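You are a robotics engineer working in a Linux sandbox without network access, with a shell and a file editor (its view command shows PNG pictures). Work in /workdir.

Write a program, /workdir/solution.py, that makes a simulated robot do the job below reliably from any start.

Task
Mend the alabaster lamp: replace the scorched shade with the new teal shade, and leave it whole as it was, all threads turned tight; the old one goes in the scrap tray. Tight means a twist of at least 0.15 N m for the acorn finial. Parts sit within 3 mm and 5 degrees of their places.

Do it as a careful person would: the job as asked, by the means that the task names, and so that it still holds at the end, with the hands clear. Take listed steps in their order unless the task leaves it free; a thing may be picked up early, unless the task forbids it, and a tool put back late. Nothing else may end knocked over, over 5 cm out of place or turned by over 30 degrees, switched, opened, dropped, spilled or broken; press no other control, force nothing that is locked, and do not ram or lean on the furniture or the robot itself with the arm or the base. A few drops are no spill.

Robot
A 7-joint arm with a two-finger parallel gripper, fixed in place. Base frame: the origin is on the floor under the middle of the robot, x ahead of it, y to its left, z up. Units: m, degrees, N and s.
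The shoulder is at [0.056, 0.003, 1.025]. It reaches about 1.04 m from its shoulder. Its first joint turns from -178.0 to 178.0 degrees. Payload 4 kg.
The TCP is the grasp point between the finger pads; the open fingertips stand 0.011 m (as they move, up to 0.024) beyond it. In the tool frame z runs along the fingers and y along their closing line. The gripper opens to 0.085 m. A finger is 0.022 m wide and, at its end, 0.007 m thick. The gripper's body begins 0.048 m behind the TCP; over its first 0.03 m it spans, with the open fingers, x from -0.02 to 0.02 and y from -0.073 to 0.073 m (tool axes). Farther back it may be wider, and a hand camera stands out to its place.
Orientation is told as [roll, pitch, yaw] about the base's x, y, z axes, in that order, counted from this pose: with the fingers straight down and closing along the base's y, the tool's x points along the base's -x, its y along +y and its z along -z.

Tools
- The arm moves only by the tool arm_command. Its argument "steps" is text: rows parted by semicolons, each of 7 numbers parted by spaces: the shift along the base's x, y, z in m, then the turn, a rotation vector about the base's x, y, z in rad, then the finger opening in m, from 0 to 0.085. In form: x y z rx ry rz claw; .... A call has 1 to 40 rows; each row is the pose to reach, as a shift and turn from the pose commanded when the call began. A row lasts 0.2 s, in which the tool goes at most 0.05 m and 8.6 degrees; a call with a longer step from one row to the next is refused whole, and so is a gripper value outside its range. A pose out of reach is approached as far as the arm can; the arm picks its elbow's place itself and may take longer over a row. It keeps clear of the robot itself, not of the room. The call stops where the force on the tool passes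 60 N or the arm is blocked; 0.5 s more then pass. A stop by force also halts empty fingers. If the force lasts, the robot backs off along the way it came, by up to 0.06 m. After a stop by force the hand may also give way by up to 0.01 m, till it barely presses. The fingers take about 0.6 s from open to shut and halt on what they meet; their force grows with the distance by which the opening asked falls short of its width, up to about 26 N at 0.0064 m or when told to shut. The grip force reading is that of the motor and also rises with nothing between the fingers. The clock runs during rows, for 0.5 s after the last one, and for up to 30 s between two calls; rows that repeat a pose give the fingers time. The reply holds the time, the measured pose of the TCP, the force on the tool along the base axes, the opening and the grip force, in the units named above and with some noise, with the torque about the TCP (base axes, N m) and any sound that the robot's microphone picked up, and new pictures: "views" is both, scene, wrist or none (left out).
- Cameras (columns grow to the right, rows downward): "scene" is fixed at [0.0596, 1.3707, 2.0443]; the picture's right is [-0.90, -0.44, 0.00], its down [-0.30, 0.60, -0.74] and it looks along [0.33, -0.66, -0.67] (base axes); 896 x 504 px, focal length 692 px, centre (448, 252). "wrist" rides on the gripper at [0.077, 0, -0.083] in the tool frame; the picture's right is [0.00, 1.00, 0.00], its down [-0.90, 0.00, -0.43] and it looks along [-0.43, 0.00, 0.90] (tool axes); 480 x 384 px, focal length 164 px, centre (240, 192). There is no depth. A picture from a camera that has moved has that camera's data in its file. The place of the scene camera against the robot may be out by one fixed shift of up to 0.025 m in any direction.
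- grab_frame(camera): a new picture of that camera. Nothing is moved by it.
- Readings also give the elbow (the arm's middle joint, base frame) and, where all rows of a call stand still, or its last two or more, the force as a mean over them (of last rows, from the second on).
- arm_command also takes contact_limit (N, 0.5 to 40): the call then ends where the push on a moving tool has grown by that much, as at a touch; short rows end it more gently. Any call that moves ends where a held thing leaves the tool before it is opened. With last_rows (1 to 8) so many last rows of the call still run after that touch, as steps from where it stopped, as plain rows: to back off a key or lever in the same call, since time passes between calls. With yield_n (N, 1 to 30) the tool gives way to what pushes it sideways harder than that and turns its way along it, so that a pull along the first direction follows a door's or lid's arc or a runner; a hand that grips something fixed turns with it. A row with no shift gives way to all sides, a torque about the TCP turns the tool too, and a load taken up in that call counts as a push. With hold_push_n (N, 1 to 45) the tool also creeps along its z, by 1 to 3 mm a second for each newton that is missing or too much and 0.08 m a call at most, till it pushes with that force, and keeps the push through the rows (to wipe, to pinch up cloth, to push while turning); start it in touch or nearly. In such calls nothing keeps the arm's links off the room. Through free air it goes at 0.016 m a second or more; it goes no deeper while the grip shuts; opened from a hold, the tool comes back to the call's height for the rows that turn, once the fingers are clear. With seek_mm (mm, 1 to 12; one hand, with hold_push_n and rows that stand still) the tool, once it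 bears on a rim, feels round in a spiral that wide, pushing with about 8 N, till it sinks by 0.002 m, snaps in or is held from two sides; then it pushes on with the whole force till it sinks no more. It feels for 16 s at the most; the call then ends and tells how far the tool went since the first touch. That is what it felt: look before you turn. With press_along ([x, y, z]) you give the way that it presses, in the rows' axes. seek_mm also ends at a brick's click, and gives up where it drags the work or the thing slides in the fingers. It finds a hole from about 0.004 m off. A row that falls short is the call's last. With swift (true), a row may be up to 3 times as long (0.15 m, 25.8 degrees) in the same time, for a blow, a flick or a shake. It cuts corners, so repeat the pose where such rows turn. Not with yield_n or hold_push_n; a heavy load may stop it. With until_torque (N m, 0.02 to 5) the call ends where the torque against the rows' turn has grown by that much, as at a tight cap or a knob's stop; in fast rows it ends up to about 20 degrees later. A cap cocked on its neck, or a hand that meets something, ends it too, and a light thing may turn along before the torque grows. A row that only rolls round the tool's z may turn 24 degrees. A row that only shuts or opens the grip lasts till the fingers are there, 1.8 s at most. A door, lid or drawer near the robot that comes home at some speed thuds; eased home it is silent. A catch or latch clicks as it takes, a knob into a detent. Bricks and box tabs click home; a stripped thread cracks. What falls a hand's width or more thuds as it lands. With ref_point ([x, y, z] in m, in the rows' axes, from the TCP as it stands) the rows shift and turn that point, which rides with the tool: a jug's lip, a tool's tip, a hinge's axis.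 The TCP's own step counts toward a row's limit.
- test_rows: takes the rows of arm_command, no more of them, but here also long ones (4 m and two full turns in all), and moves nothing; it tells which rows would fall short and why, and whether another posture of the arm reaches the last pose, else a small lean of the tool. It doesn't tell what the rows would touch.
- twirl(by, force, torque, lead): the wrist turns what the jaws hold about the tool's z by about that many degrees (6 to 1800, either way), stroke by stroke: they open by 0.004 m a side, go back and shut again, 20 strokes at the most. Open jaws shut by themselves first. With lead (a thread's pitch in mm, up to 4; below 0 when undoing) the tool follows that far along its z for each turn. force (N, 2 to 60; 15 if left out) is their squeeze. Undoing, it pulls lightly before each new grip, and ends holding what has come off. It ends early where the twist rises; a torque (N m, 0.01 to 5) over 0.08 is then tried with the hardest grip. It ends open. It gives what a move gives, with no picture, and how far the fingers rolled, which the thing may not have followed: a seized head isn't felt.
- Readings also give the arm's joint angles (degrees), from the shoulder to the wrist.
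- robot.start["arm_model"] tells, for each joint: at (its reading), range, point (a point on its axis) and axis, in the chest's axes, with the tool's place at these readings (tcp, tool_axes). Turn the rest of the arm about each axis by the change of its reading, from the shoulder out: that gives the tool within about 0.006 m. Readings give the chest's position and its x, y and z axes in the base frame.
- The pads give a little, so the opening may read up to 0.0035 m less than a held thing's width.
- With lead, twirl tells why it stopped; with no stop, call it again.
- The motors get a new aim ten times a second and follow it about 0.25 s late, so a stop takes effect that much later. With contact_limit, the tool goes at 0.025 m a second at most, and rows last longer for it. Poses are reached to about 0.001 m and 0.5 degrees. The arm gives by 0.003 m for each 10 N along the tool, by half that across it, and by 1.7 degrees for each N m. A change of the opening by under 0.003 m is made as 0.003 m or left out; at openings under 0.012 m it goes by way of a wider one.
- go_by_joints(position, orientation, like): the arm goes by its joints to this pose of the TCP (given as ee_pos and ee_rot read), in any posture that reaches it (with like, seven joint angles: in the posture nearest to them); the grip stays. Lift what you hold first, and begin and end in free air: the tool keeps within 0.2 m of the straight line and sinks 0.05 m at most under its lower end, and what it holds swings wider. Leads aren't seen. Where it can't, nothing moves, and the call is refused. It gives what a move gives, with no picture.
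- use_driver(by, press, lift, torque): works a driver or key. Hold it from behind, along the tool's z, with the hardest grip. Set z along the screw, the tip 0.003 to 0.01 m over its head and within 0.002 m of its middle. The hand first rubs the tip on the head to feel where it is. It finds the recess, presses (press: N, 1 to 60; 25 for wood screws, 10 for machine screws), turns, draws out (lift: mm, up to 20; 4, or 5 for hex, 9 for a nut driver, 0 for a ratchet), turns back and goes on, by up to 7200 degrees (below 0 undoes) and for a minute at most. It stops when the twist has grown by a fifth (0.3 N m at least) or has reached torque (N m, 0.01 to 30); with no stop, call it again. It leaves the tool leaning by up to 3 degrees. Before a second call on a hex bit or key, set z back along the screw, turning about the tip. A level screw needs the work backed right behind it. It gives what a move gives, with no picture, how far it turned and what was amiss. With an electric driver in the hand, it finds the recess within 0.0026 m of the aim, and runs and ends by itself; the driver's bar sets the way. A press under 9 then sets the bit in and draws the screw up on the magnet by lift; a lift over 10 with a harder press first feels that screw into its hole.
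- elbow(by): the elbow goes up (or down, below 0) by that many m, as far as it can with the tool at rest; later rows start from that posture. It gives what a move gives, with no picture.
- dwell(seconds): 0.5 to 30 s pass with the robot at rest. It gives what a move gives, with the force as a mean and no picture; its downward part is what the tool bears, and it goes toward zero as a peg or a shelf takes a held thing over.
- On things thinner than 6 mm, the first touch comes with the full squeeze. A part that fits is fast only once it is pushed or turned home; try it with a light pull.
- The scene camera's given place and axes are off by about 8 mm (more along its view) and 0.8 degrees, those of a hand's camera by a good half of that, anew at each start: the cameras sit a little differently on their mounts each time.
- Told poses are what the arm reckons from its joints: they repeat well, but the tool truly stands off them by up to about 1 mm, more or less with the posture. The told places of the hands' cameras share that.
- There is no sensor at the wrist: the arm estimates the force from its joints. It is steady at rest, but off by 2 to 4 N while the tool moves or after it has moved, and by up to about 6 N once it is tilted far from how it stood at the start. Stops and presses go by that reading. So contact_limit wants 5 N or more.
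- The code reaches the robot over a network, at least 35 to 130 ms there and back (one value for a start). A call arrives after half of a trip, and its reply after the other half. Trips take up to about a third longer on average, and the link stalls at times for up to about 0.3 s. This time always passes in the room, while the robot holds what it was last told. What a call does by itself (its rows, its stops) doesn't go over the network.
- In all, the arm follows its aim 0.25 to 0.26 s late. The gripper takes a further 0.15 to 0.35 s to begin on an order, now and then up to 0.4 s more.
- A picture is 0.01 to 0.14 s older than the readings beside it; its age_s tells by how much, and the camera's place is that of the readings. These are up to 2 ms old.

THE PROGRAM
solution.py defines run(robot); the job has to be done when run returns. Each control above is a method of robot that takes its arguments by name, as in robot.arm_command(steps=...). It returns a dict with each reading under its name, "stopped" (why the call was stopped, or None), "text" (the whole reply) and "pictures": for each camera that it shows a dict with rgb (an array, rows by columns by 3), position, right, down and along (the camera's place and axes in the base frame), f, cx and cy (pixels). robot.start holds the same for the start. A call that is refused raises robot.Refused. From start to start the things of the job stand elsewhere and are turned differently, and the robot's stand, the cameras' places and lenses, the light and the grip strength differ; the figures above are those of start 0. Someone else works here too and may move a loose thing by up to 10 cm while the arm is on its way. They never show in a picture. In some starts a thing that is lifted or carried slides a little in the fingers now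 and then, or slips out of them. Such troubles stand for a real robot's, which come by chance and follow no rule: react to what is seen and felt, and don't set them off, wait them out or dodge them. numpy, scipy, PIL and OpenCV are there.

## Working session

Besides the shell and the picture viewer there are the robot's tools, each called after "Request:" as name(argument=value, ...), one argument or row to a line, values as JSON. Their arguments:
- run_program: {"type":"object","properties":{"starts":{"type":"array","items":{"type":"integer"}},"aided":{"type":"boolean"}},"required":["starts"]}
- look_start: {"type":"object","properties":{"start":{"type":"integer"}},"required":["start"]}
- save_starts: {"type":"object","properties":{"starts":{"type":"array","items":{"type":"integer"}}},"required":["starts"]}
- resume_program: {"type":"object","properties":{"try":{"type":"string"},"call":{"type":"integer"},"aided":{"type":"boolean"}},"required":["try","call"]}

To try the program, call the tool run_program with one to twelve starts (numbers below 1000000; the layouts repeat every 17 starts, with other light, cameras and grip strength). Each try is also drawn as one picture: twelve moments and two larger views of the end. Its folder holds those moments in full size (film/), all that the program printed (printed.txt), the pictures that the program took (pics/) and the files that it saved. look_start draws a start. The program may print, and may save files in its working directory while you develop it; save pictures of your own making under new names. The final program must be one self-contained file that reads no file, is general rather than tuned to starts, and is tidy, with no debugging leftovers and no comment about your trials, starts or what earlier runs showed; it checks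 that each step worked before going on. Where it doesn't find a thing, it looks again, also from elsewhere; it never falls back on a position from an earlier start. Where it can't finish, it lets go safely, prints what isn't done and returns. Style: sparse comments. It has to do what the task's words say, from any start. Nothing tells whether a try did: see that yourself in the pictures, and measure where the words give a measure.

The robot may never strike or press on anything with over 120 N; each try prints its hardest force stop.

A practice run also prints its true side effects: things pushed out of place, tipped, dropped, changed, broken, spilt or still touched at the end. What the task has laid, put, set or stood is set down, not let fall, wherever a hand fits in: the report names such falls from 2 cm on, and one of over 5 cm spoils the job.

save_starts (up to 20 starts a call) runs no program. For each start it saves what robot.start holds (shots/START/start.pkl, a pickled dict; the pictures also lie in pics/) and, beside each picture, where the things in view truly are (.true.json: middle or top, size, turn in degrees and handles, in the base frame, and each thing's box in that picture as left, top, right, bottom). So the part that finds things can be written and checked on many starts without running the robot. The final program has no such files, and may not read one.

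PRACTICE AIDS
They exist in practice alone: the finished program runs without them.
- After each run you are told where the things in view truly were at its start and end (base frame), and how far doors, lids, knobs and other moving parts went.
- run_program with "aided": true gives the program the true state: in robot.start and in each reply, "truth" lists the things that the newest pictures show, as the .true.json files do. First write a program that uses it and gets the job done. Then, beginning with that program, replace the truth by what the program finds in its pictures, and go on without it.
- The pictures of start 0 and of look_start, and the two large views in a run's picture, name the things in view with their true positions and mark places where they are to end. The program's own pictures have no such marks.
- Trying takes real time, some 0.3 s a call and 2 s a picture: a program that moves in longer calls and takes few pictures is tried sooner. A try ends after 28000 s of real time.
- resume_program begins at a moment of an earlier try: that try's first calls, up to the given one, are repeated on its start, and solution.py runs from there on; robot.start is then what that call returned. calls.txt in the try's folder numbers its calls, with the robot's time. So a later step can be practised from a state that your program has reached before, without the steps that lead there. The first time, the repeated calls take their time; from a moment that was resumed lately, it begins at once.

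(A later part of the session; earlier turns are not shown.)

```bash
cd /workdir; wc -l runs/052_start5001/trace.txt runs/052_start5001/calls.txt; tail -75 runs/052_start5001/trace.txt | cut -c1-220; ls runs/052_start5001/pics | tail -60 | grep png | tr '\n' ' '
```

```text
  193 runs/052_start5001/trace.txt
  151 runs/052_start5001/calls.txt
  344 total
  pic 21 put_on
    fix_held: True offset [-26.5, -0.1, -106.1] err[1.1, -2.5] tilt0
408 fshad:put_on  [0.5978, 0.0119, 0.9764] [0.2, 0.0, 150.0] w0.0035 F[0.8, -0.9, 0.6]   
416 fshad:put_on>feel  [0.5976, 0.0125, 0.9372] [0.2, 0.0, 150.0] w0.0035 F[1.6, 1.5, 0.2]   
418 fshad:put_on>feel  [0.5974, 0.0122, 0.9325] [0.2, 0.1, 150.0] w0.0035 F[0.9, 2.1, 1.9] stopped in row 7: the force on the tool changed by as much as was aske  
    is_on: True short 0.4
420 fshad:let_go  [0.5974, 0.0122, 0.9325] [0.2, 0.1, 150.0] w0.0181 F[1.0, 2.3, 1.4]   
422 fshad:let_go  [0.5977, 0.0127, 1.0153] [0.2, 0.1, 150.0] w0.0181 F[-0.5, 2.4, -1.9]   
424 fshad:  [0.6202, -0.0007, 1.0294] [0.2, 0.0, 179.8] w0.0853 F[1.6, 2.2, -0.4]   
  pic 22 
    sits: teal shade True
429 fdisc:fetch>pick  [0.4809, 0.1094, 0.89] [0.1, -0.1, -95.5] w0.0375 F[0.8, 1.1, 0.4]   
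431 fdisc:fetch>pick elbow [0.4817, 0.1093, 0.8902] [0.2, -0.1, -95.5] w0.0375 F[2.1, 1.4, -0.8]   
  pic 23 fetch>pick
    find_lying: diffuser disc [481.0, 109.0, 740.0] tilt [0. 0.] err[0.0, -1.0] tilt0
432 fdisc:fetch>pick  [0.4812, 0.1088, 0.8903] [0.2, -0.1, -95.5] w0.0375 F[1.7, 2.0, -0.6]   
435 fdisc:fetch>pick>feel  [0.4815, 0.1091, 0.8172] [0.1, -0.1, -95.5] w0.0375 F[1.4, 0.0, 1.9]   
  pic 24 fetch>pick
    find_lying: diffuser disc [481.1, 109.4, 740.0] tilt [0. 0.] err[0.1, -0.6] tilt0
439 fdisc:fetch>pick>feel  [0.4814, 0.1096, 0.7673] [0.2, -0.1, -95.5] w0.0375 F[-1.0, 0.9, 1.0]   
  pic 25 fetch>pick
    find_lying: diffuser disc [481.7, 109.3, 740.0] tilt [0. 0.] err[0.7, -0.7] tilt0
440 fdisc:fetch>pick  [0.4812, 0.1097, 0.7733] [0.2, -0.1, -95.5] w0.0375 F[0.4, 1.3, -2.0]   
442 fdisc:fetch>pick>shut_on  [0.4812, 0.1097, 0.7732] [0.2, -0.1, -95.5] w0.0205 F[0.4, 1.4, -2.0]   
443 fdisc:fetch  [0.4806, 0.1092, 0.8032] [0.2, -0.1, -95.5] w0.0205 F[0.6, 1.5, -2.5]   
448 fdisc:put_on>over_lamp  [0.5448, 0.0094, 1.0103] [-0.1, 0.0, -172.0] w0.0 F[0.7, 3.4, -0.8] stopped in row 23: the held thing left the tool; the commanded pose is thud 
449 fdisc:regain  [0.5447, 0.0097, 1.0308] [-0.1, 0.1, -177.4] w0.0848 F[2.9, 1.0, -1.8]   
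  pic 26 regain
    find_lying: diffuser disc [429.0, 134.2, 740.0] tilt [0. 0.] err[-3.0, 4.2] tilt180
453 fdisc:fetch>pick  [0.4289, 0.1344, 0.8898] [-0.1, -0.3, -158.6] w0.0381 F[2.0, 1.9, 0.2]   
  pic 27 fetch>pick
    find_lying: diffuser disc None
456 fdisc:regain  [0.4284, 0.1344, 1.031] [-0.1, 0.1, -158.5] w0.0853 F[1.2, 1.4, -1.2]   
  pic 28 regain
    find_lying: diffuser disc [431.4, 128.9, 740.0] tilt [0. 0.] err[-0.6, -1.1] tilt180
457 fdisc:fetch>pick  [0.4315, 0.1285, 0.8901] [-0.1, -0.2, -159.0] w0.0383 F[1.6, 0.7, 1.6]   
  pic 29 fetch>pick
    find_lying: diffuser disc None
460 fdisc:regain  [0.4316, 0.1287, 1.0311] [-0.1, 0.1, -159.4] w0.0853 F[1.2, 0.5, -1.8]   
  pic 30 regain
    find_lying: diffuser disc [431.5, 129.1, 740.0] tilt [0. 0.] err[-0.5, -0.9] tilt180
462 fdisc:fetch>pick  [0.4316, 0.1292, 0.8901] [-0.1, -0.2, -159.4] w0.0383 F[1.8, 1.0, 0.6]   
  pic 31 fetch>pick
    find_lying: diffuser disc [431.5, 129.9, 740.0] tilt [0. 0.] err[-0.5, -0.1] tilt180
463 fdisc:fetch>pick  [0.4325, 0.1301, 0.8906] [-0.1, -0.1, -158.9] w0.0383 F[0.9, 0.9, 0.2]   
466 fdisc:fetch>pick>feel  [0.4315, 0.13, 0.8173] [-0.1, -0.1, -158.9] w0.0383 F[0.5, 0.5, 1.9]   
  pic 32 fetch>pick
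    find_lying: diffuser disc None
468 fdisc:fetch>pick  [0.4319, 0.1301, 0.8576] [-0.1, 0.0, -158.9] w0.0383 F[1.4, 1.6, -1.6]   
468 fdisc:fetch>pick  [0.4313, 0.1297, 0.8906] [-0.1, 0.0, -158.9] w0.0383 F[0.1, 0.2, -2.4]   
  pic 33 fetch>pick
    find_lying: diffuser disc [431.5, 129.6, 740.0] tilt [0. 0.] err[-0.5, -0.4] tilt180
469 fdisc:fetch>pick  [0.4317, 0.1297, 0.8901] [-0.1, -0.1, -158.9] w0.0383 F[0.0, 0.2, -2.2]   
473 fdisc:fetch>pick>feel  [0.4313, 0.1295, 0.8179] [-0.1, -0.1, -158.9] w0.0383 F[0.7, 2.0, 2.6]   
  pic 34 fetch>pick
    find_lying: diffuser disc None
474 fdisc:fetch>pick  [0.4315, 0.1297, 0.8581] [-0.1, 0.0, -158.9] w0.0383 F[2.0, 0.8, -0.9]   
475 fdisc:fetch>pick  [0.4316, 0.1295, 0.8905] [-0.1, 0.0, -158.9] w0.0383 F[2.0, 2.0, -0.5]   
  pic 35 fetch>pick
    find_lying: diffuser disc [431.7, 129.2, 740.0] tilt [0. 0.] err[-0.3, -0.8] tilt180
476 fdisc:fetch>pick  [0.4317, 0.1294, 0.89] [-0.1, -0.1, -158.9] w0.0383 F[1.8, 2.0, -0.4]   
480 fdisc:fetch>pick>feel  [0.4321, 0.1292, 0.8175] [-0.1, -0.1, -158.9] w0.0383 F[1.1, 1.8, 0.7]   
  pic 36 fetch>pick
    find_lying: diffuser disc None
481 fdisc:fetch>pick  [0.4323, 0.1295, 0.8578] [-0.1, 0.0, -158.9] w0.0383 F[1.6, 1.2, -3.1]   
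482 fdisc:fetch>pick  [0.4321, 0.1296, 0.8903] [-0.1, 0.0, -158.9] w0.0383 F[0.2, 2.7, -2.3]   
  pic 37 fetch>pick
    find_lying: diffuser disc [431.6, 128.5, 740.0] tilt [0. 0.] err[-0.4, -1.5] tilt180
483 fdisc:fetch>pick  [0.4318, 0.1291, 0.8901] [-0.1, -0.1, -159.5] w0.0383 F[-0.3, 2.9, -2.6]   
486 fdisc:fetch>pick>feel  [0.4318, 0.1285, 0.8172] [-0.1, -0.2, -159.4] w0.0383 F[0.5, 0.4, 1.1]   
  pic 38 fetch>pick
    find_lying: diffuser disc None
487 fdisc:fetch>pick  [0.4318, 0.1291, 0.8584] [-0.1, 0.0, -159.4] w0.0383 F[1.0, 3.0, -1.8]   
489 fdisc:withdraw  [0.4319, 0.1284, 1.0558] [-0.1, 0.0, -159.5] w0.0383 F[0.4, 0.0, -1.3]   
491 fdisc:withdraw  [0.4572, 0.137, 1.1755] [-0.1, 0.3, -159.4] w0.0853 F[2.8, 0.0, -0.5]   
060_wrist.png 067_wrist.png 069_wrist.png 075_wrist.png 081_wrist.png 084_wrist.png 097_wrist.png 099_wrist.png 103_wrist.png 105_wrist.png 110_wrist.png 112_wrist.png 113_wrist.png 121_wrist.png 124_wrist.png 127_wrist.png 130_wrist.png 136_wrist.png 138_wrist.png 140_wrist.png 142_wrist.png 144_wrist.png 146_wrist.png 150_wrist.png 153_wrist.png 156_wrist.png 159_wrist.png 162_wrist.png 165_wrist.png 168_wrist.png 
```

```bash
cd /workdir/dev; cat vision.py parts.py
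```

```text
def ramp(x, low, high):
    return np.clip((x - low) / (high - low), 0.0, 1.0).astype(np.float32)


def sample(image, pixels):
    flat = pixels.reshape(-1, 2).astype(np.float32)
    count = len(flat)
    flat = np.vstack([flat, np.zeros((-count % 1024, 2), np.float32)]).reshape(-1, 1024, 2)
    values = cv2.remap(image, flat, None, cv2.INTER_LINEAR, borderMode=cv2.BORDER_REPLICATE)
    return values.reshape(-1, *image.shape[2:])[:count].reshape(pixels.shape[:-1] + image.shape[2:])


def grid(centre, reach, step):
    line = np.arange(-np.ceil(reach / step), np.ceil(reach / step) + 1) * step
    return np.stack(np.meshgrid(line, line, indexing="ij"), -1).reshape(-1, 2) + np.asarray(centre)[:2]


class View:
    """A white-balanced picture of the hand's camera. A ray is told by its run per unit of fall."""

    def __init__(self, picture, arm, balance, mount):
        self.rgb = (picture["rgb"] * balance).astype(np.float32)
        self.f, self.centre = picture["f"], np.array([picture["cx"], picture["cy"]]) - 0.5
        self.axes = np.array([picture[k] for k in ("right", "down", "along")])
        self.eye = picture["position"] + mount @ self.axes
        self.maps = {}
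        self.clear = np.pad(np.ones(np.array(self.rgb.shape[:2]) - 4, np.float32), 2)
        self.hide_gripper(arm)

    def project(self, rays):
        local = rays @ self.axes.T
        return self.f * local[..., :2] / np.maximum(local[..., 2:], 1e-6) + self.centre

    def pixel(self, points):
        return self.project(points - self.eye)

    def rays(self, pixels):
        flat = (pixels - self.centre) / self.f
        return flat @ self.axes[:2] + self.axes[2]

    def colour(self, name):
        """How well each pixel fits that colour, 0 to 1."""
        if not self.maps:
            r, g, b = np.moveaxis(np.log(cv2.GaussianBlur(self.rgb, (0, 0), 0.6) + 6), 2, 0)
            grey = ramp(np.maximum(abs(r - b), abs(r - g)), 0.2, 0.1)
            level = np.percentile(g[(grey > 0.5)], 75)
            self.maps = {
                "light": g - level,
                "redness": r - b,
                "bare": grey * ramp(g - level, -0.75, -0.5),
                "warm": ramp(r - b, 0.12, 0.3),
                "teal": ramp(g - r, 0.1, 0.3),
                "brass": ramp(r - b, 0.5, 0.85) * ramp(r - g, 0.5, 0.38),
                "copper": ramp(r - b, 0.4, 0.7) * ramp(r - g, 0.32, 0.42),
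            }
            self.maps["metal"] = ramp(r - b, 0.3, 0.8)
            self.maps["white"] = 3 * np.clip(self.maps["light"], -1, 1) - self.maps["warm"]
            self.maps["solid"] = 1 - self.maps["bare"]
            self.maps["cool"] = 1 - self.maps["warm"]
            self.maps["dark"] = -np.clip(self.maps["light"], -2, 1)
        return self.maps[name]

    def hide(self, points, clear=0.0):
        """Leaves out of all searches what these points span, or takes it in again."""
        depth = (points - self.eye) @ self.axes[2]
        if np.sum(depth > 0.005) > 2:
            pixels = np.clip(self.pixel(points[depth > 0.005]), -5000, 5000)
            cv2.fillConvexPoly(self.clear, cv2.convexHull(np.round(pixels).astype(np.int32)), clear)

    def hide_round(self, rings, foot, margin=0.002, clear=0.0):
        ways = heading(np.arange(0, 360, 15)).T
        self.hide(np.array([foot + at((r + margin) * way, z) for r, z in rings for way in ways]), clear)

    def hide_gripper(self, arm):
        inner, tip = arm.width / 2 - 0.0005, tip_length(arm.width)
        solids = [[(x, y, -0.08) for x in (-0.04, 0.036) for y in (-0.09, 0.09)]
                  + [(x, y, -0.04) for x in (-0.03, 0.021) for y in (-0.09, 0.09)]]
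        for section in ([(inner, tip), (inner + 0.011, tip), (inner, -0.04), (inner + 0.034, -0.04)],
                        [(inner, tip - 0.03), (inner + 0.036, tip - 0.03), (inner - 0.005, -0.05), (0.09, -0.05)]):
            solids += [[(x, side * y, z) for x in (-0.0115, 0.0115) for y, z in section] for side in (-1, 1)]
        for corners in solids:
            self.hide(arm.position + np.array(corners) @ (arm.turn.as_matrix() @ FLIP).T)


def support(eye, rings, ways):
    """For a round thing seen from eye (in its own frame): the outline's rays in each of these directions."""
    fall = np.maximum(eye[..., None, 2] - rings[:, 1], 1e-3)
    centres = -eye[..., None, :2] / fall[..., None]
    radii = rings[:, 0] / fall
    reach = centres @ ways.T + radii[..., None]
    ring = np.argmax(reach, -2)
    rays = np.take_along_axis(centres, ring[..., None], -2) + np.take_along_axis(radii, ring, -1)[..., None] * ways
    return np.concatenate([rays, -np.ones(rays.shape[:-1] + (1,))], -1)


def tilt_matrix(pose):
    return Rotation.from_rotvec([pose[3], pose[4], 0.0]).as_matrix()


def hub_of(pose):
    return pose[:3] + SPOKE_HEIGHT * tilt_matrix(pose)[:, 2]


class Edge:
    """The outline of coaxial rings (radius, height), with a colour inside that differs from the outside.

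    A step of full counts as a whole edge. An outline that is too small to show tells nothing."""

    def __init__(self, rings, colour, count=36, full=1.0):
        self.rings, self.colour, self.full = np.array(rings, float), colour, full
        self.ways = heading(np.arange(count) * 360.0 / count).T

    def trace(self, view, feet, tilt=np.eye(3)):
        """Pixels on the outline, and unit steps outward."""
        rays = support((view.eye - feet) @ tilt, self.rings, self.ways)
        pixels = view.project(rays @ tilt.T)
        out = view.project((rays + 1e-3 * np.c_[self.ways, np.zeros(len(self.ways))]) @ tilt.T) - pixels
        scale = np.linalg.norm(out, axis=-1, keepdims=True) + 1e-9
        return pixels, out / scale, scale[..., 0] * 1e3

    def contrast(self, view, feet, slack):
        pixels, out, scale = self.trace(view, feet)
        size = scale * self.rings[:, 0].max() / (view.eye[2] - feet[:, 2:] - self.rings[0, 1])
        depth = np.minimum(2.5 if self.colour in ("brass", "copper", "metal") else 1.5, 0.7 * size)
        inner, outer = pixels - depth[..., None] * out, pixels + (1.5 + slack) * out
        seen = sample(view.clear, inner) * sample(view.clear, outer)
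        colour = view.colour(self.colour)
        step = np.clip((sample(colour, inner) - sample(colour, outer)) / self.full, -0.5, 1.0)
        score = (seen * step).sum(-1) / np.maximum(seen.sum(-1), 0.35 * len(self.ways))
        return np.where(size.mean(-1) < 2.0, 0.5, score)

    def measure(self, view, pose, window):
        """The nearest matching edges in the picture: pixels, directions, weights."""
        pixels, out, scale = self.trace(view, pose[:3], tilt_matrix(pose))
        offsets = np.arange(-window - 0.75, window + 0.76, 0.25)
        places = pixels[:, None] + offsets[:, None] * out[:, None]
        values = sample(view.rgb, places) @ CHANNELS[self.colour]
        steps = values[:, :-6] - values[:, 6:]
        best = np.argmax(steps * np.exp(-0.3 * (offsets[3:-3] / window) ** 2), 1)
        rows, middle = np.arange(len(best)), np.clip(best, 2, steps.shape[1] - 3)
        before, peak, after = (steps[rows, middle + k] for k in (-2, 0, 2))
        shift = np.clip(0.25 * (before - after) / np.minimum(before - 2 * peak + after, -1e-6), -0.5, 0.5)
        found = pixels + (offsets[middle + 3] + shift)[:, None] * out
        good = (best == middle) & (peak > 5) & (sample(view.clear, places).min(1) > 0.5)
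        return found[good], self.ways[good], (scale * np.sqrt(np.clip(peak, 0, 40) / 40))[good]

    def misfit(self, view, pose, marks):
        pixels, ways, weights = marks
        tilt = tilt_matrix(pose)
        rays = view.rays(pixels) @ tilt
        model = support((view.eye - pose[:3]) @ tilt, self.rings, ways)
        return weights * ((rays[:, :2] / -rays[:, 2:] - model[:, :2]) * ways).sum(1)


class Band:
    """The colour of a ring of surface that slopes by so many degrees, as far as it faces the camera."""

    def __init__(self, colour, radius, height, slope):
        self.colour = colour
        ways, (up, out) = heading(np.arange(0, 360, 15)).T, heading(slope)
        self.points = np.c_[radius * ways, np.full(len(ways), height)]
        self.normals = np.c_[out * ways, np.full(len(ways), up)]

    def contrast(self, view, feet, slack):
        points = feet[:, None] + self.points
        sight = (view.eye - points) / np.linalg.norm(view.eye - points, axis=-1, keepdims=True)
        pixels = view.pixel(points)
        seen = sample(view.clear, pixels) * ramp((sight * self.normals).sum(-1), 0.2, 0.35)
        return ((seen * sample(view.colour(self.colour), pixels)).sum(-1) + 0.6) / (seen.sum(-1) + 1)


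CHANNELS = {
    "white": (0.0, 0.5, 0.5),
    "warm": (1.0, 0.0, -1.2),
    "cool": (-1.0, 0.0, 1.2),
    **dict.fromkeys(("dark", "solid"), (-0.33, -0.33, -0.33)),
    **dict.fromkeys(("brass", "copper", "metal"), (0.7, 0.0, -1.0)),
}


def refine(view, edges, pose, free=(0, 1), windows=(3.0, 1.5)):
    """Fits the free parts of a pose (foot x y z, tilt about x y); gives it with the share of outline that agrees."""
    pose, free = np.r_[pose, np.zeros(5 - len(pose))], list(free)
    begin = pose.copy()
    for window in windows:
        marks = [edge.measure(view, pose, window) for edge in edges]

        def misfit(values):
            pose[free] = values
            gaps = [edge.misfit(view, pose, found) for edge, found in zip(edges, marks)]
            return np.concatenate(gaps + [(pose - begin)[free] * 20])

        scale = np.array([0.001, 0.001, 0.001, 0.015, 0.015])[free]
        fit = least_squares(misfit, pose[free], loss="cauchy", f_scale=0.3, x_scale=scale)
        agree = np.sum(abs(misfit(fit.x)[:-len(free)]) < 0.5)
    return pose, agree / sum(len(edge.ways) for edge in edges)


def search(view, edges, centre, reach, allowed=None):
    """The foot near centre at which these outlines show best, and the contrast of each there."""
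    step = 1.5 * (view.eye[2] - centre[2]) / view.f
    for last in (False, True):
        places = grid(centre, reach, step)
        feet = np.c_[places, np.full(len(places), centre[2])]
        feet = feet[allowed(places)] if allowed else feet
        if not len(feet):
            return centre, np.zeros(len(edges))
        scores = np.hstack([[edge.contrast(view, chunk, 0.0 if last else 0.7) for edge in edges]
                            for chunk in np.array_split(feet, len(feet) // 4000 + 1)])
        best = np.argmax(np.sqrt(np.maximum(scores, 0)).sum(0))
        centre, reach, step = feet[best], step, step / 3
    return centre, scores[:, best]


def calibrate(views, feet, height):
    """From where a thing of known height shows as the hand turns: the camera's shift, its place, the misfit."""
    table = np.vstack([np.c_[-view.axes.T, np.eye(3)[:, :2]] for view in views])
    seen = np.ravel(np.array(feet) - height * UP)
    x = np.linalg.lstsq(table, seen, rcond=None)[0]
    return x[:3], x[3:], np.abs(table @ x - seen).max()


def spoke_heading(view, pose):
    """The heading of one of a shade's three spokes, and how clearly they show."""
    angles = np.arange(0.0, 360.0, 1.0)
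    along, across = heading(angles).T[:, None], heading(angles + 90).T[:, None]
    radii = np.arange(0.016, 0.047, 0.002)[:, None]
    values, seen = [], 1.0
    for side in (0.0, -0.005, 0.005):
        flat = radii * along + side * across
        pixels = view.pixel(pose[:3] + np.dstack([flat, np.full(flat.shape[:2], SPOKE_HEIGHT)]) @ tilt_matrix(pose).T)
        values.append(sample(view.rgb, pixels) @ CHANNELS["brass"])
        seen = seen * sample(view.clear, pixels)
    ridge = np.clip(values[0] - np.maximum(values[1], values[2]), 0, 60) * seen
    scores = ridge.reshape(3, 120, -1).sum((0, 2)) / np.maximum(seen.reshape(3, 120, -1).sum((0, 2)), 16)
    near = np.arange(-4, 5) + np.argmax(scores)
    return np.average(near, weights=scores[near % 120] ** 2 + 1e-9), scores.max()


def patches(view, colour):
    """The area of each patch of that colour below the camera, and the ray through its middle."""
    _, _, stats, middles = cv2.connectedComponentsWithStats((view.colour(colour) * view.clear > 0.6).astype(np.uint8))
    return [(area, ray) for area, ray in zip(stats[1:, cv2.CC_STAT_AREA], view.rays(middles[1:])) if ray[2] < -0.5]


def relief(view, middle):
    """How much the brightness varies round the middle of a small face: little if it is flat."""
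    ring = [at(radius * heading(turn), 0.0) for radius in (0.008, 0.011) for turn in range(0, 360, 15)]
    return np.subtract(*np.percentile(sample(view.colour("light"), view.pixel(middle + ring)), [85, 15]))


class Resting:
    """The ways in which a small round thing comes to rest.

    Its middle is the point of its axis to grip at. From a tilt of less than steady it falls on to its foot."""

    def __init__(self, rings, middle, tilts, steady, colour):
        self.colour, self.steady, self.ways = colour, steady, heading(np.arange(0, 360, 15)).T
        body = np.array([at(r * way, z - middle) for r, z in rings for way in self.ways])
        turns = [Rotation.from_euler("yz", [tilt, turn], degrees=True)
                 for tilt in tilts for turn in range(0, 360 if tilt else 1, 10)]
        self.axes = np.array([turn.apply(UP) for turn in turns])
        self.shapes = np.array([turn.apply(body) for turn in turns])

    def match(self, view, place):
        """For each way: its misfit with the patch that shows over place, and where its middle then is. Or None."""
        fall = view.eye[2] - place[2] - 0.01
        ground = grid(place, 0.04, 0.0005)
        side = int(np.sqrt(len(ground)))
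        pixels = view.pixel(np.c_[ground, np.full(len(ground), place[2] + 0.01)])
        redness = sample(view.colour("redness"), pixels)
        inside = (redness > np.percentile(redness, 65) + 0.2).astype(np.uint8).reshape(side, side)
        labels = cv2.connectedComponents(inside)[1].ravel()
        votes = np.bincount(labels, sample(view.colour(self.colour), pixels) * (labels > 0))
        patch = labels == np.argmax(votes)
        if votes.max() < 300 or sample(view.clear, pixels[patch]).min() < 0.5:
            return None
        middles = place - self.shapes[..., 2].min(1)[:, None] * UP
        rays = middles[:, None] + self.shapes - view.eye
        model = (fall * rays[..., :2] / -rays[..., 2:] @ self.ways.T).max(1)
        gaps = ((ground[patch] - view.eye[:2]) @ self.ways.T).max(0) - model
        shifts = 2 * gaps @ self.ways / len(self.ways)
        gaps -= shifts @ self.ways.T
        gaps -= np.clip(gaps.mean(1, keepdims=True), -0.0005, 0.0015)
        return np.sqrt((gaps ** 2).mean(1)), middles + np.c_[shifts, np.zeros(len(shifts))]


def find_lamp(view):
    """The foot of the diffuser disc: a white plate on a beige shade, with metal in its middle."""
    best, found = 0.45, None
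    for area, ray in patches(view, "metal"):
        if not 15 < area < 1500:
            continue
        for fall in np.geomspace(0.2, 0.6, 20):
            foot, scores = search(view, LAMP_TOP, view.eye + ray * fall / -ray[2] - 0.025 * UP, 0.008)
            if scores.min() > best:
                best, found = scores.min(), foot
    return None if found is None else refine(view, [PLATE], found, free=(0, 1, 2))[0][:3]


def tray_rim(centre, turn, half=TRAY_HALF):
    side = np.c_[np.linspace(-half, half, 10)[:-1] + half / 9, np.full(9, half)]
    corners = [np.array([heading(turn + k), heading(turn + k + 90)]) for k in (0, 90, 180, 270)]
    return np.asarray(centre)[..., None, :2] + np.vstack([side @ corner for corner in corners])


def find_tray(view, table, centre, reach):
    """The middle and turn of a dark-rimmed grey square on the bare table, or None."""
    def read(name, places, turn, half, height):
        flat = tray_rim(places, turn, half)
        pixels = view.pixel(np.dstack([flat, np.full(flat.shape[:2], table + height)]))
        return sample(view.colour(name), pixels), sample(view.clear, pixels)

    turns, step = np.arange(0.0, 90.0, 10.0), 0.012
    for _ in range(3):
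        places, scores = grid(centre, reach, step), []
        for turn in turns:
            rim, rim_seen = read("light", places, turn, TRAY_HALF, 0.027)
            outside, outside_seen = read("light", places, turn, 0.145, 0.015)
            grey = read("cool", places, turn, TRAY_HALF, 0.027)[0] * read("bare", places, turn, 0.145, 0.015)[0]
            seen = rim_seen * outside_seen
            scores.append((np.clip(outside - rim, -0.2, 0.6) * grey * seen).sum(1) / np.maximum(seen.sum(1), 18))
        turn, place = np.unravel_index(np.argmax(scores), (len(turns), len(places)))
        centre, turn = places[place], turns[turn]
        turns, reach, step = turn + np.arange(-2, 3) * (turns[1] - turns[0]) / 3, step, step / 3
    return (centre, turn) if np.max(scores) > 0.25 else None


class Part:
    """Heights count from the part's foot; seat is that foot's height over the table when it is on the lamp.

    rings are (radius, height); it counts as seen where each of its cues scores more than least."""

    def __init__(self, name, rings, cues, least, layer, seat, grip, opening, widths, aside, resting=None):
        self.name, self.rings, self.cues, self.least = name, np.array(rings), cues, np.array(least)
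        self.edges = [cue for cue in cues if isinstance(cue, Edge)]
        self.layer, self.seat = layer, seat
        self.grip, self.opening, self.widths, self.aside = grip, opening, widths, aside
        self.radius = self.rings[:, 0].max()
        self.spoked, self.resting = self.radius > 0.06, resting


SHADE_RINGS = [(0.0825, 0.0), (0.0553, 0.094), (0.0113, 0.104)]
SKIRT = Edge(SHADE_RINGS[:2], "solid", 48)
HUB = Edge([(0.0113, 0.094), (0.0113, 0.104)], "brass")
RIM = [Edge([(0.0553, 0.092), (0.0553, 0.094)], "warm", 48), Edge([(0.0513, 0.0925)], "cool", 48)]
SADDLE = Edge([(0.0115, 0.178), (0.0115, 0.18)], "brass")
PLATE = Edge([(0.049, 0.0), (0.049, 0.003)], "white", 72)
LAMP_TOP = [PLATE, Edge([(0.0825, -0.104), (0.0553, -0.012)], "solid"),
            Edge([(0.0167, 0.012), (0.0125, 0.036)], "metal", 18)]

FINIAL = Part(
    "acorn finial", [(0.013, 0.0), (0.013, 0.014), (0.002, 0.03)],
    [Edge([(0.011, 0.0), (0.0125, 0.015), (0.002, 0.0285)], "brass")], [0.35],
    layer=3, seat=0.212, grip=0.0255, opening=0.04, widths=(0.021, 0.033), aside=0.025,
    resting=Resting([(0.0085, 0.0), (0.0124, 0.0043), (0.0124, 0.0155), (0.0012, 0.029)],
                    middle=0.009, tilts=(0, 90, 127), steady=35, colour="brass"))
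ROSETTE = Part(
    "copper rosette", [(0.017, 0.0), (0.017, 0.01)], [Edge([(0.0167, 0.0), (0.0167, 0.0063)], "copper")], [0.5],
    layer=2, seat=0.202, grip=0.025, opening=0.046, widths=(0.028, 0.037), aside=0.025,
    resting=Resting([(0.0167, 0.0), (0.0167, 0.0063), (0.004, 0.01)],
                    middle=0.003, tilts=(0, 90), steady=77, colour="copper"))
DISC = Part(
    "diffuser disc", [(0.049, 0.0), (0.049, 0.003), (0.011, 0.012)],
    [Edge(PLATE.rings, "white", 72, full=0.25), Edge([(0.0035, 0.012)], "dark", 16), Band("bare", 0.055, 0.0, 0)],
    [0.72, 0.3, 0.7],
    layer=1, seat=0.19, grip=0.0275, opening=0.038, widths=(0.018, 0.025), aside=0.07)
OLD = Part(
    "scorched shade", SHADE_RINGS, [SKIRT, HUB, Band("warm", 0.07, 0.043, 74)], [0.2, 0.25, 0.4],
    layer=0, seat=0.086, grip=0.094, opening=0.018, widths=(0.0015, 0.007), aside=0.0)
NEW = Part(
    "teal shade", SHADE_RINGS, [SKIRT, HUB, Band("teal", 0.07, 0.043, 74)], [0.2, 0.25, 0.25],
    layer=0, seat=0.086, grip=0.094, opening=0.018, widths=(0.0015, 0.007), aside=0.01)

LAMP_RINGS = np.array([(0.084, 0.0), (0.084, 0.086), (0.056, 0.18), (0.05, 0.195), (0.017, 0.245)])
BARE_LAMP_RINGS = np.array([(0.05, 0.0), (0.05, 0.16), (0.012, 0.22)])
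RIM_POST = np.array([(0.012, 0.0), (0.012, 0.03)])
# The hand and wrist as balls (x, y, z, radius) in the tool's frame.
HAND = np.array([(x, side * y, z, r) for side in (-1, 1) for x, y, z, r in (
    (0, 0.028, 0.01, 0.013), (0, 0.036, -0.02, 0.02), (0, 0.05, -0.065, 0.025), (0.07, 0.025, -0.1, 0.035))]
    + [(0, 0, -z, 0.05) for z in (0.11, 0.16, 0.21, 0.26)])
NUDGES = sorted((i * heading(0) + j * heading(60) for i in range(-3, 4) for j in range(-3, 4)), key=np.linalg.norm)
```

View /workdir/runs/052_start5001/pics/146_wrist.png

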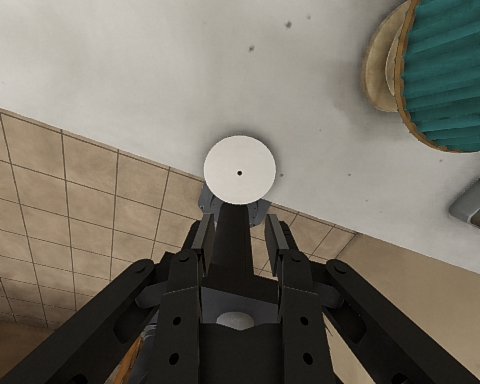

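```bash
cd /workdir/dev; cat build.sh; ./build.sh final; cp ../solution.py final_6.py; awk 'length>120' ../solution.py; grep -nE 'truth|open\(|pickle' ../solution.py; wc -l ../solution.py; python -m pyflakes ../solution.py 2>&1 | head; cat motion.py
```

```text
#!/bin/bash
cd /workdir/dev; cat motion.py vision.py parts.py job.py > ../solution.py
[ "$1" = final ] || cat harness.py >> ../solution.py
python3 -m py_compile ../solution.py; python3 -m pyflakes ../solution.py 2>/dev/null | head
1488 ../solution.py
python3.13: No module named pyflakes
"""Mends the alabaster lamp: takes it apart, swaps the shade, and builds it up again."""
from contextlib import suppress
from itertools import chain

import cv2
import numpy as np
from scipy.optimize import least_squares
from scipy.spatial.transform import Rotation

UP = np.array([0.0, 0.0, 1.0])
FLIP = np.diag([-1.0, 1.0, -1.0])
STRETCH = 0.992
OPEN = 0.085
STUD_TOP = 0.22
THREAD = 6 * 360
PITCH = 0.001 / 360
TIGHT = 0.24
SPOKE_HEIGHT = 0.095
TRAY_HALF = 0.111
TRAY_FLOOR = 0.0035
DISC_TOP = 0.193
LOW_LEAN = 62.0
UNDERHAND = (177.0, 45.0)
# How much too soon a part may touch down, try by try: it may have slid in the fingers.
SLACKS = (0.019, 0.03, 0.04, 0.04)


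class Trouble(Exception):
    """The job can't go on."""


class Setback(Trouble):
    """A step went wrong and can be begun again."""


class Mislaid(Trouble):
    """A part that fell can't be found or reached."""


def at(xy, z):
    return np.array([xy[0], xy[1], z])


def wrap(angle, period=360.0):
    return (angle + period / 2) % period - period / 2


def heading(degrees):
    return np.array([np.cos(np.radians(degrees)), np.sin(np.radians(degrees))])


def tip_length(opening):
    """How far the fingertips stand beyond the TCP."""
    return np.interp(opening, [0.0, 0.025, 0.045, 0.065, 0.085], [0.024, 0.0238, 0.022, 0.018, 0.011])


class Arm:
    """Absolute moves. A pose is a TCP position, a yaw, and a lean away from the shoulder."""

    def __init__(self, robot):
        self.robot = robot
        self.claw = OPEN
        model = robot.start["arm_model"]
        joints = np.array(model["point"])
        self.shoulder = at(joints[0], joints[1][2]) + robot.start["chest position"]
        self.span = np.linalg.norm(joints[3] - joints[1]) + np.linalg.norm(joints[5] - joints[3])
        self.hand = np.linalg.norm(model["tcp"] - joints[5])
        self.adopt(robot.start)

    @property
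    def position(self):
        return np.array(self.state["ee_pos"], float)

    @property
    def turn(self):
        return Rotation.from_euler("xyz", self.state["ee_rot"], degrees=True)

    @property
    def width(self):
        return self.state["grip_width"]

    @property
    def lost_hold(self):
        return "left the tool" in (self.state["stopped"] or "")

    def azimuth(self, p):
        return np.degrees(np.arctan2(p[1] - self.shoulder[1], p[0] - self.shoulder[0]))

    def radius(self, p):
        return np.linalg.norm(np.asarray(p)[:2] - self.shoulder[:2])

    def easy_yaw(self, p):
        """The yaw at which the last joint is in the middle of its range."""
        return self.azimuth(p) - 180.0

    def attitude(self, p, yaw, lean=0.0):
        side = at(heading(self.azimuth(p) - 90), 0.0)
        return Rotation.from_rotvec(side * np.radians(lean)) * Rotation.from_euler("z", yaw, degrees=True)

    def axes(self, p, yaw, lean=0.0):
        return self.attitude(p, yaw, lean).as_matrix() @ FLIP

    def lean_needed(self, p, stretch=STRETCH):
        leans = np.arange(0.0, 60.0, 0.25)
        out = self.radius(p) - self.hand * np.sin(np.radians(leans))
        up = p[2] + self.hand * np.cos(np.radians(leans)) - self.shoulder[2]
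        fits = np.hypot(out, up) <= stretch * self.span
        return leans[np.argmax(fits)] if fits.any() else leans[-1]

    def adopt(self, reply):
        self.state = reply
        self.aim, self.aim_turn = self.position, self.turn
        w = self.turn.as_quat()
        rough = self.easy_yaw(self.aim) + reply["joint angles"][6]
        self.yaw = rough + wrap(np.degrees(2 * np.arctan2(w[2], w[3])) - rough)
        self.lean = 0.0

    def send(self, poses, **options):
        """Runs (position, yaw, lean) rows; tells whether all of them ran."""
        askew = (self.attitude(self.aim, self.yaw, self.lean) * self.aim_turn.inv()).as_rotvec()
        count = int(np.ceil(np.linalg.norm(askew) / 0.12)) * (np.linalg.norm(askew) > 0.018)
        all_turns = [Rotation.from_rotvec(askew * (k + 1) / count) * self.aim_turn for k in range(count)]
        all_turns += [self.attitude(*pose) for pose in poses]
        poses = [(self.aim, self.yaw, self.lean)] * count + poses
        for first in range(0, len(poses), 40):
            batch, turns = poses[first:first + 40], all_turns[first:first + 40]
            rows = [[*(pose[0] - self.aim), *(turn * self.aim_turn.inv()).as_rotvec(), self.claw]
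                    for pose, turn in zip(batch, turns)]
            steps = "; ".join(" ".join(f"{v:.5f}" for v in row) for row in rows)
            begin = self.aim
            self.state = self.robot.arm_command(steps=steps, **options)
            gaps = [np.linalg.norm(pose[0] - self.position) + 0.1 * (turn * self.turn.inv()).magnitude()
                    for pose, turn in zip(batch, turns)]
            halted = self.state["stopped"] or gaps[-1] > 0.009
            last = int(np.argmin(gaps)) if halted else len(batch) - 1
            self.aim, self.yaw, self.lean = batch[last]
            self.aim_turn = turns[last]
            if self.state["stopped"]:
                way = batch[last][0] - (batch[last - 1][0] if last else begin)
                self.aim = self.aim + way * (way @ (self.position - self.aim)) / max(way @ way, 1e-12)
            if np.linalg.norm(self.position - self.aim) > 0.003:
                self.aim = self.position
            if (self.turn * self.aim_turn.inv()).magnitude() > np.radians(2):
                self.aim_turn = self.turn
            if halted:
                return False
        return True

    def line(self, begin, end, step):
        (p0, yaw0, lean0), (p1, yaw1, lean1) = begin, end
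        count = int(max(1, np.ceil(np.linalg.norm(p1 - p0) / step), np.ceil(abs(yaw1 - yaw0) / 7)))
        while True:
            poses = [begin]
            for s in np.arange(1, count + 1) / count:
                p = p0 + s * (p1 - p0)
                poses.append((p, yaw0 + s * (yaw1 - yaw0), max(lean0 + s * (lean1 - lean0), self.lean_needed(p))))
            turns = [self.attitude(*pose) for pose in poses]
            if max((b * a.inv()).magnitude() for a, b in zip(turns, turns[1:])) < np.radians(7.5) or count > 80:
                return poses[1:]
            count += 1

    def move(self, *targets, yaw=None, lean=0.0, claw=None, step=0.03, **options):
        """Straight lines through the targets, leaning outward where the reach asks for it."""
        self.claw = self.claw if claw is None else claw
        targets = [np.array(t, float) for t in targets]
        easy = self.easy_yaw(targets[-1])
        yaw = self.yaw if yaw is None else easy + wrap(yaw - easy)
        lengths = np.cumsum([np.linalg.norm((b - a)[:2]) + 1e-6 for a, b in zip([self.aim] + targets, targets)])
        poses = [(self.aim, self.yaw, self.lean)]
        for target, done in zip(targets, lengths / lengths[-1]):
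            end = (target, self.yaw + done * (yaw - self.yaw), max(done * lean, self.lean_needed(target)))
            poses += self.line(poses[-1], end, step)
        arrived = self.send(poses[1:], **options)
        if arrived and not options and len(poses) > 3:
            self.aim = self.aim + 0.3 * (self.position - self.aim)
        return arrived

    def feel_down(self, z, force=5.0, step=0.002):
        """Sinks to z at most; tells whether something was met on the way."""
        return not self.move(at(self.aim, z), lean=self.lean, step=step, contact_limit=force)

    def jaws(self, opening):
        self.claw = opening
        self.state = self.robot.arm_command(steps="; ".join([f"0 0 0 0 0 0 {opening:.4f}"] * 3))
        return self.width

    def unfold(self, azimuth):
        """Rises and takes the plain posture, high over the table: elbow up, last joint centred."""
        p = self.shoulder + at(0.41 * heading(azimuth), 0.2)
        self.move(at(self.aim, p[2]))
        self.adopt(self.robot.go_by_joints(position=p.tolist(), orientation=[0.0, 0.0, float(wrap(azimuth - 180))],
                                           like=[float(azimuth), 15.0, 0.0, 70.0, 0.0, 95.0, 0.0]))

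    @property
    def contorted(self):
        joints = self.state["joint angles"]
        return abs(joints[2]) > 60 or abs(joints[4]) > 90 or joints[5] < 0

    def raise_elbow(self):
        if abs(self.state["joint angles"][2]) > 20:
            self.state = self.robot.elbow(by=0.3)

    def twirl(self, **options):
        self.adopt(self.robot.twirl(**options))
        return self.state["stopped"] or ""
```

Request:
run_program(
  starts=[6001,6002,6003,6004,6005,6006,6007,6008,6009,6010,6011,6012],
)

```text
start 6001: the program ran to its end; ended at 784 s after 189 calls; force stops 0; side effects: none; picture: runs/053_start6001/film.png
truly, at the start (base frame, m): new teal shade middle [0.655, 0.508, 0.792], turned 167.0 degrees; diffuser disc middle [0.62, 0.2, 0.936], turned -90.0 degrees; copper rosette middle [0.62, 0.2, 0.947], turned -90.0 degrees; acorn finial middle [0.62, 0.2, 0.967], turned -90.0 degrees; scorched shade middle [0.62, 0.201, 0.878], turned -90.0 degrees; scrap tray top [0.6, -0.12, 0.743], turned -90.0 degrees; pygmy bulb middle [0.62, 0.2, 0.859], turned -90.0 degrees
truly, at the end (base frame, m): new teal shade middle [0.62, 0.2, 0.878], turned 150.0 degrees; diffuser disc middle [0.62, 0.201, 0.936], turned -90.0 degrees; copper rosette middle [0.62, 0.201, 0.947], turned -93.0 degrees; acorn finial middle [0.619, 0.201, 0.967], turned -80.0 degrees; scorched shade middle [0.598, -0.118, 0.796], turned -124.0 degrees; pygmy bulb middle [0.619, 0.201, 0.859], turned -90.0 degrees; alabaster lamp base middle [0.619, 0.201, 0.85], turned -90.0 degrees
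The lamp is mended.

start 6002: the program ran to its end; ended at 748 s after 174 calls; force stops 0; side effects: none; picture: runs/053_start6002/film.png
truly, at the start (base frame, m): new teal shade middle [0.515, 0.488, 0.792], turned -60.0 degrees; diffuser disc middle [0.57, 0.2, 0.936], turned -90.0 degrees; copper rosette middle [0.57, 0.2, 0.947], turned -90.0 degrees; acorn finial middle [0.57, 0.2, 0.967], turned -90.0 degrees; scorched shade middle [0.57, 0.201, 0.878], turned -90.0 degrees; scrap tray top [0.55, -0.12, 0.743], turned -90.0 degrees; pygmy bulb middle [0.57, 0.2, 0.859], turned -90.0 degrees
truly, at the end (base frame, m): new teal shade middle [0.571, 0.2, 0.878], turned -90.0 degrees; diffuser disc middle [0.57, 0.199, 0.936], turned -90.0 degrees; copper rosette middle [0.57, 0.198, 0.947], turned -79.0 degrees; acorn finial middle [0.57, 0.199, 0.967], turned -81.0 degrees; scorched shade middle [0.551, -0.116, 0.796], turned -126.0 degrees; pygmy bulb middle [0.57, 0.199, 0.859], turned -90.0 degrees; alabaster lamp base middle [0.57, 0.199, 0.85], turned -90.0 degrees
The lamp is mended.

start 6003: the program ran to its end; ended at 793 s after 190 calls; force stops 0; side effects: none; picture: runs/053_start6003/film.png
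truly, at the start (base frame, m): new teal shade middle [0.734, 0.467, 0.792], turned 157.0 degrees; diffuser disc middle [0.67, 0.15, 0.936], turned -90.0 degrees; copper rosette middle [0.67, 0.15, 0.947], turned -90.0 degrees; acorn finial middle [0.67, 0.15, 0.967], turned -90.0 degrees; scorched shade middle [0.67, 0.151, 0.878], turned -90.0 degrees; scrap tray top [0.65, -0.17, 0.743], turned -90.0 degrees; pygmy bulb middle [0.67, 0.15, 0.859], turned -90.0 degrees; alabaster lamp base middle [0.67, 0.15, 0.85], turned -90.0 degrees
truly, at the end (base frame, m): new teal shade middle [0.672, 0.15, 0.878], turned 142.0 degrees; diffuser disc middle [0.671, 0.15, 0.936], turned -87.0 degrees; copper rosette middle [0.671, 0.15, 0.947], turned -96.0 degrees; acorn finial middle [0.671, 0.15, 0.967], turned -63.0 degrees; scorched shade middle [0.653, -0.17, 0.796], turned -121.0 degrees; pygmy bulb middle [0.671, 0.15, 0.859], turned -97.0 degrees
The lamp is mended.

start 6004: the program ran to its end; ended at 808 s after 203 calls; force stops 0; side effects: none; picture: runs/053_start6004/film.png
truly, at the start (base frame, m): new teal shade middle [0.623, 0.249, 0.792], turned -42.0 degrees; diffuser disc middle [0.62, 0.0, 0.936], turned -90.0 degrees; copper rosette middle [0.62, 0.0, 0.947], turned -90.0 degrees; acorn finial middle [0.62, 0.0, 0.967], turned -90.0 degrees; scorched shade middle [0.62, 0.001, 0.878], turned -90.0 degrees; scrap tray top [0.6, -0.32, 0.743], turned -90.0 degrees
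truly, at the end (base frame, m): new teal shade middle [0.62, 0.002, 0.878], turned -84.0 degrees; diffuser disc middle [0.62, 0.002, 0.936], turned -78.0 degrees; copper rosette middle [0.621, 0.001, 0.947], turned -84.0 degrees; acorn finial middle [0.62, 0.001, 0.967], turned -109.0 degrees; scorched shade middle [0.608, -0.308, 0.796], turned -120.0 degrees; scrap tray top [0.6, -0.32, 0.743], turned -90.0 degrees; pygmy bulb middle [0.62, 0.001, 0.859], turned -84.0 degrees; alabaster lamp base middle [0.62, 0.001, 0.85], turned -84.0 degrees
Trying again: the teal shade doesn't go on to the stud as it is held.
The lamp is mended.

start 6005: the program ran to its end; ended at 787 s after 191 calls; force stops 0; side effects: none; picture: runs/053_start6005/film.png
truly, at the start (base frame, m): new teal shade middle [0.637, 0.495, 0.792], turned -27.0 degrees; diffuser disc middle [0.67, 0.2, 0.936], turned -90.0 degrees; copper rosette middle [0.67, 0.2, 0.947], turned -90.0 degrees; acorn finial middle [0.67, 0.2, 0.967], turned -90.0 degrees; scorched shade middle [0.67, 0.201, 0.878], turned -90.0 degrees; scrap tray top [0.65, -0.12, 0.743], turned -90.0 degrees
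truly, at the end (base frame, m): new teal shade middle [0.67, 0.203, 0.878], turned -95.0 degrees; diffuser disc middle [0.67, 0.202, 0.936], turned -95.0 degrees; copper rosette middle [0.67, 0.202, 0.947], turned -95.0 degrees; acorn finial middle [0.67, 0.202, 0.967], turned -77.0 degrees; scorched shade middle [0.649, -0.115, 0.796], turned -120.0 degrees; scrap tray top [0.65, -0.12, 0.743], turned -90.0 degrees; pygmy bulb middle [0.67, 0.202, 0.859], turned -95.0 degrees
The lamp is mended.

start 6006: the program ran to its end; ended at 733 s after 174 calls; force stops 0; side effects: none; picture: runs/053_start6006/film.png
truly, at the start (base frame, m): new teal shade middle [0.627, 0.257, 0.792], turned -14.0 degrees; diffuser disc middle [0.57, 0.05, 0.936], turned -90.0 degrees; copper rosette middle [0.57, 0.05, 0.947], turned -90.0 degrees; acorn finial middle [0.57, 0.05, 0.967], turned -90.0 degrees; scorched shade middle [0.57, 0.051, 0.878], turned -90.0 degrees; scrap tray top [0.55, -0.27, 0.743], turned -90.0 degrees; pygmy bulb middle [0.57, 0.05, 0.859], turned -90.0 degrees; alabaster lamp base middle [0.57, 0.05, 0.85], turned -90.0 degrees
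truly, at the end (base frame, m): new teal shade middle [0.57, 0.052, 0.878], turned -90.0 degrees; diffuser disc middle [0.57, 0.051, 0.936], turned -39.0 degrees; copper rosette middle [0.57, 0.051, 0.947], turned -84.0 degrees; acorn finial middle [0.569, 0.052, 0.967], turned -57.0 degrees; scorched shade middle [0.548, -0.265, 0.796], turned -126.0 degrees; scrap tray top [0.55, -0.27, 0.743], turned -90.0 degrees; pygmy bulb middle [0.569, 0.052, 0.859], turned -90.0 degrees; alabaster lamp base middle [0.569, 0.052, 0.85], turned -90.0 degrees
The lamp is mended.

start 6007: the program ran to its end; ended at 359 s after 85 calls; force stops 0; side effects: none; picture: runs/053_start6007/film.png
truly, at the start (base frame, m): new teal shade middle [0.476, 0.346, 0.792], turned -162.0 degrees; diffuser disc middle [0.57, 0.05, 0.936], turned -90.0 degrees; copper rosette middle [0.57, 0.05, 0.947], turned -90.0 degrees; acorn finial middle [0.57, 0.05, 0.967], turned -90.0 degrees; scorched shade middle [0.57, 0.051, 0.878], turned -90.0 degrees; scrap tray top [0.55, -0.27, 0.743], turned -90.0 degrees; pygmy bulb middle [0.57, 0.05, 0.859], turned -90.0 degrees
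truly, at the end (base frame, m): new teal shade middle [0.476, 0.346, 0.792], turned -162.0 degrees; diffuser disc middle [0.57, 0.051, 0.936], turned -89.0 degrees; copper rosette middle [0.57, 0.052, 0.947], turned -85.0 degrees; acorn finial middle [0.569, 0.21, 0.755], turned -11.0 degrees; scorched shade middle [0.57, 0.052, 0.878], turned -89.0 degrees; scrap tray top [0.55, -0.27, 0.743], turned -90.0 degrees; pygmy bulb middle [0.57, 0.052, 0.859], turned -90.0 degrees; alabaster lamp base middle [0.57, 0.052, 0.85], turned -90.0 degrees
Trying again: the copper rosette didn't come off.
Trying again: the copper rosette didn't come off.
Trying again: the copper rosette didn't come off.
Trying again: the copper rosette didn't come off.
Trying again: the copper rosette didn't come off.
Trying again: the copper rosette didn't come off.
Trying again: the copper rosette didn't come off.
Stopped: the copper rosette didn't come off. Not done: taking off the copper rosette, taking off the diffuser disc, scrapping the scorched shade, gathering the parts, fitting the teal shade, fitting the diffuser disc, fitting the copper rosette, fitting the acorn finial, the last check.

start 6008: the program ran to its end; ended at 794 s after 192 calls; force stops 0; side effects: none; picture: runs/053_start6008/film.png
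truly, at the start (base frame, m): new teal shade middle [0.629, 0.245, 0.792], turned 80.0 degrees; diffuser disc middle [0.67, 0.0, 0.936], turned -90.0 degrees; copper rosette middle [0.67, 0.0, 0.947], turned -90.0 degrees; acorn finial middle [0.67, 0.0, 0.967], turned -90.0 degrees; scorched shade middle [0.67, 0.001, 0.878], turned -90.0 degrees; scrap tray top [0.65, -0.32, 0.743], turned -90.0 degrees
truly, at the end (base frame, m): new teal shade middle [0.67, 0.0, 0.878], turned 30.0 degrees; diffuser disc middle [0.671, 0.0, 0.936], turned -90.0 degrees; copper rosette middle [0.67, 0.0, 0.947], turned -70.0 degrees; acorn finial middle [0.67, 0.0, 0.967], turned -60.0 degrees; scorched shade middle [0.651, -0.308, 0.796], turned -119.0 degrees; scrap tray top [0.65, -0.32, 0.743], turned -90.0 degrees; pygmy bulb middle [0.67, 0.0, 0.859], turned -90.0 degrees; alabaster lamp base middle [0.67, 0.0, 0.85], turned -90.0 degrees
Trying again: the diffuser disc left the fingers.
The lamp is mended.

start 6009: the program ran to its end; ended at 759 s after 180 calls; force stops 0; side effects: none; picture: runs/053_start6009/film.png
truly, at the start (base frame, m): new teal shade middle [0.558, 0.483, 0.792], turned 37.0 degrees; diffuser disc middle [0.62, 0.15, 0.936], turned -90.0 degrees; copper rosette middle [0.62, 0.15, 0.947], turned -90.0 degrees; acorn finial middle [0.62, 0.15, 0.967], turned -90.0 degrees; scorched shade middle [0.62, 0.151, 0.878], turned -90.0 degrees; scrap tray top [0.6, -0.17, 0.743], turned -90.0 degrees; pygmy bulb middle [0.62, 0.15, 0.859], turned -90.0 degrees
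truly, at the end (base frame, m): new teal shade middle [0.619, 0.152, 0.878], turned -96.0 degrees; diffuser disc middle [0.62, 0.151, 0.936], turned -84.0 degrees; copper rosette middle [0.619, 0.151, 0.947], turned -96.0 degrees; acorn finial middle [0.62, 0.151, 0.967], turned -71.0 degrees; scorched shade middle [0.598, -0.163, 0.796], turned -124.0 degrees; scrap tray top [0.6, -0.17, 0.743], turned -90.0 degrees; pygmy bulb middle [0.62, 0.151, 0.859], turned -96.0 degrees; alabaster lamp base middle [0.62, 0.151, 0.85], turned -96.0 degrees
The lamp is mended.

start 6010: the program ran to its end; ended at 749 s after 185 calls; force stops 0; side effects: none; picture: runs/053_start6010/film.png
truly, at the start (base frame, m): new teal shade middle [0.531, 0.414, 0.792], turned -149.0 degrees; diffuser disc middle [0.52, 0.15, 0.936], turned -90.0 degrees; copper rosette middle [0.52, 0.15, 0.947], turned -90.0 degrees; acorn finial middle [0.52, 0.15, 0.967], turned -90.0 degrees; scorched shade middle [0.52, 0.151, 0.878], turned -90.0 degrees; scrap tray top [0.5, -0.17, 0.743], turned -90.0 degrees; pygmy bulb middle [0.52, 0.15, 0.859], turned -90.0 degrees; alabaster lamp base middle [0.52, 0.15, 0.85], turned -90.0 degrees
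truly, at the end (base frame, m): new teal shade middle [0.52, 0.15, 0.878], turned 151.0 degrees; diffuser disc middle [0.52, 0.15, 0.936], turned -90.0 degrees; copper rosette middle [0.52, 0.149, 0.947], turned -60.0 degrees; acorn finial middle [0.52, 0.15, 0.967], turned -41.0 degrees; scorched shade middle [0.499, -0.165, 0.796], turned -130.0 degrees; pygmy bulb middle [0.52, 0.15, 0.859], turned -90.0 degrees; alabaster lamp base middle [0.52, 0.15, 0.85], turned -90.0 degrees
Trying again: the teal shade isn't where it was.
Trying again: the teal shade isn't standing where it was.
The lamp is mended.

start 6011: the program ran to its end; ended at 738 s after 174 calls; force stops 0; side effects: none; picture: runs/053_start6011/film.png
truly, at the start (base frame, m): new teal shade middle [0.503, 0.443, 0.792], turned 155.0 degrees; diffuser disc middle [0.57, 0.15, 0.936], turned -90.0 degrees; copper rosette middle [0.57, 0.15, 0.947], turned -90.0 degrees; acorn finial middle [0.57, 0.15, 0.967], turned -90.0 degrees; scorched shade middle [0.57, 0.151, 0.878], turned -90.0 degrees; scrap tray top [0.55, -0.17, 0.743], turned -90.0 degrees; pygmy bulb middle [0.57, 0.15, 0.859], turned -90.0 degrees
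truly, at the end (base frame, m): new teal shade middle [0.569, 0.154, 0.878], turned 30.0 degrees; diffuser disc middle [0.57, 0.154, 0.936], turned -75.0 degrees; copper rosette middle [0.57, 0.154, 0.947], turned -75.0 degrees; acorn finial middle [0.57, 0.154, 0.967], turned -41.0 degrees; scorched shade middle [0.551, -0.162, 0.796], turned -127.0 degrees; pygmy bulb middle [0.57, 0.154, 0.859], turned -90.0 degrees; alabaster lamp base middle [0.57, 0.154, 0.85], turned -90.0 degrees
The lamp is mended.

start 6012: the program ran to its end; ended at 755 s after 183 calls; force stops 0; side effects: none; picture: runs/053_start6012/film.png
truly, at the start (base frame, m): new teal shade middle [0.61, 0.438, 0.792], turned -8.0 degrees; diffuser disc middle [0.57, 0.05, 0.936], turned -90.0 degrees; copper rosette middle [0.57, 0.05, 0.947], turned -90.0 degrees; acorn finial middle [0.57, 0.05, 0.967], turned -90.0 degrees; scorched shade middle [0.57, 0.051, 0.878], turned -90.0 degrees; scrap tray top [0.55, -0.27, 0.743], turned -90.0 degrees; pygmy bulb middle [0.57, 0.05, 0.859], turned -90.0 degrees
truly, at the end (base frame, m): new teal shade middle [0.569, 0.053, 0.878], turned -91.0 degrees; diffuser disc middle [0.569, 0.052, 0.936], turned -86.0 degrees; copper rosette middle [0.569, 0.051, 0.947], turned -95.0 degrees; acorn finial middle [0.569, 0.051, 0.967], turned -57.0 degrees; scorched shade middle [0.554, -0.259, 0.796], turned -125.0 degrees; scrap tray top [0.55, -0.27, 0.743], turned -90.0 degrees; pygmy bulb middle [0.569, 0.051, 0.859], turned -92.0 degrees; alabaster lamp base middle [0.569, 0.051, 0.85], turned -92.0 degrees
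The lamp is mended.
```

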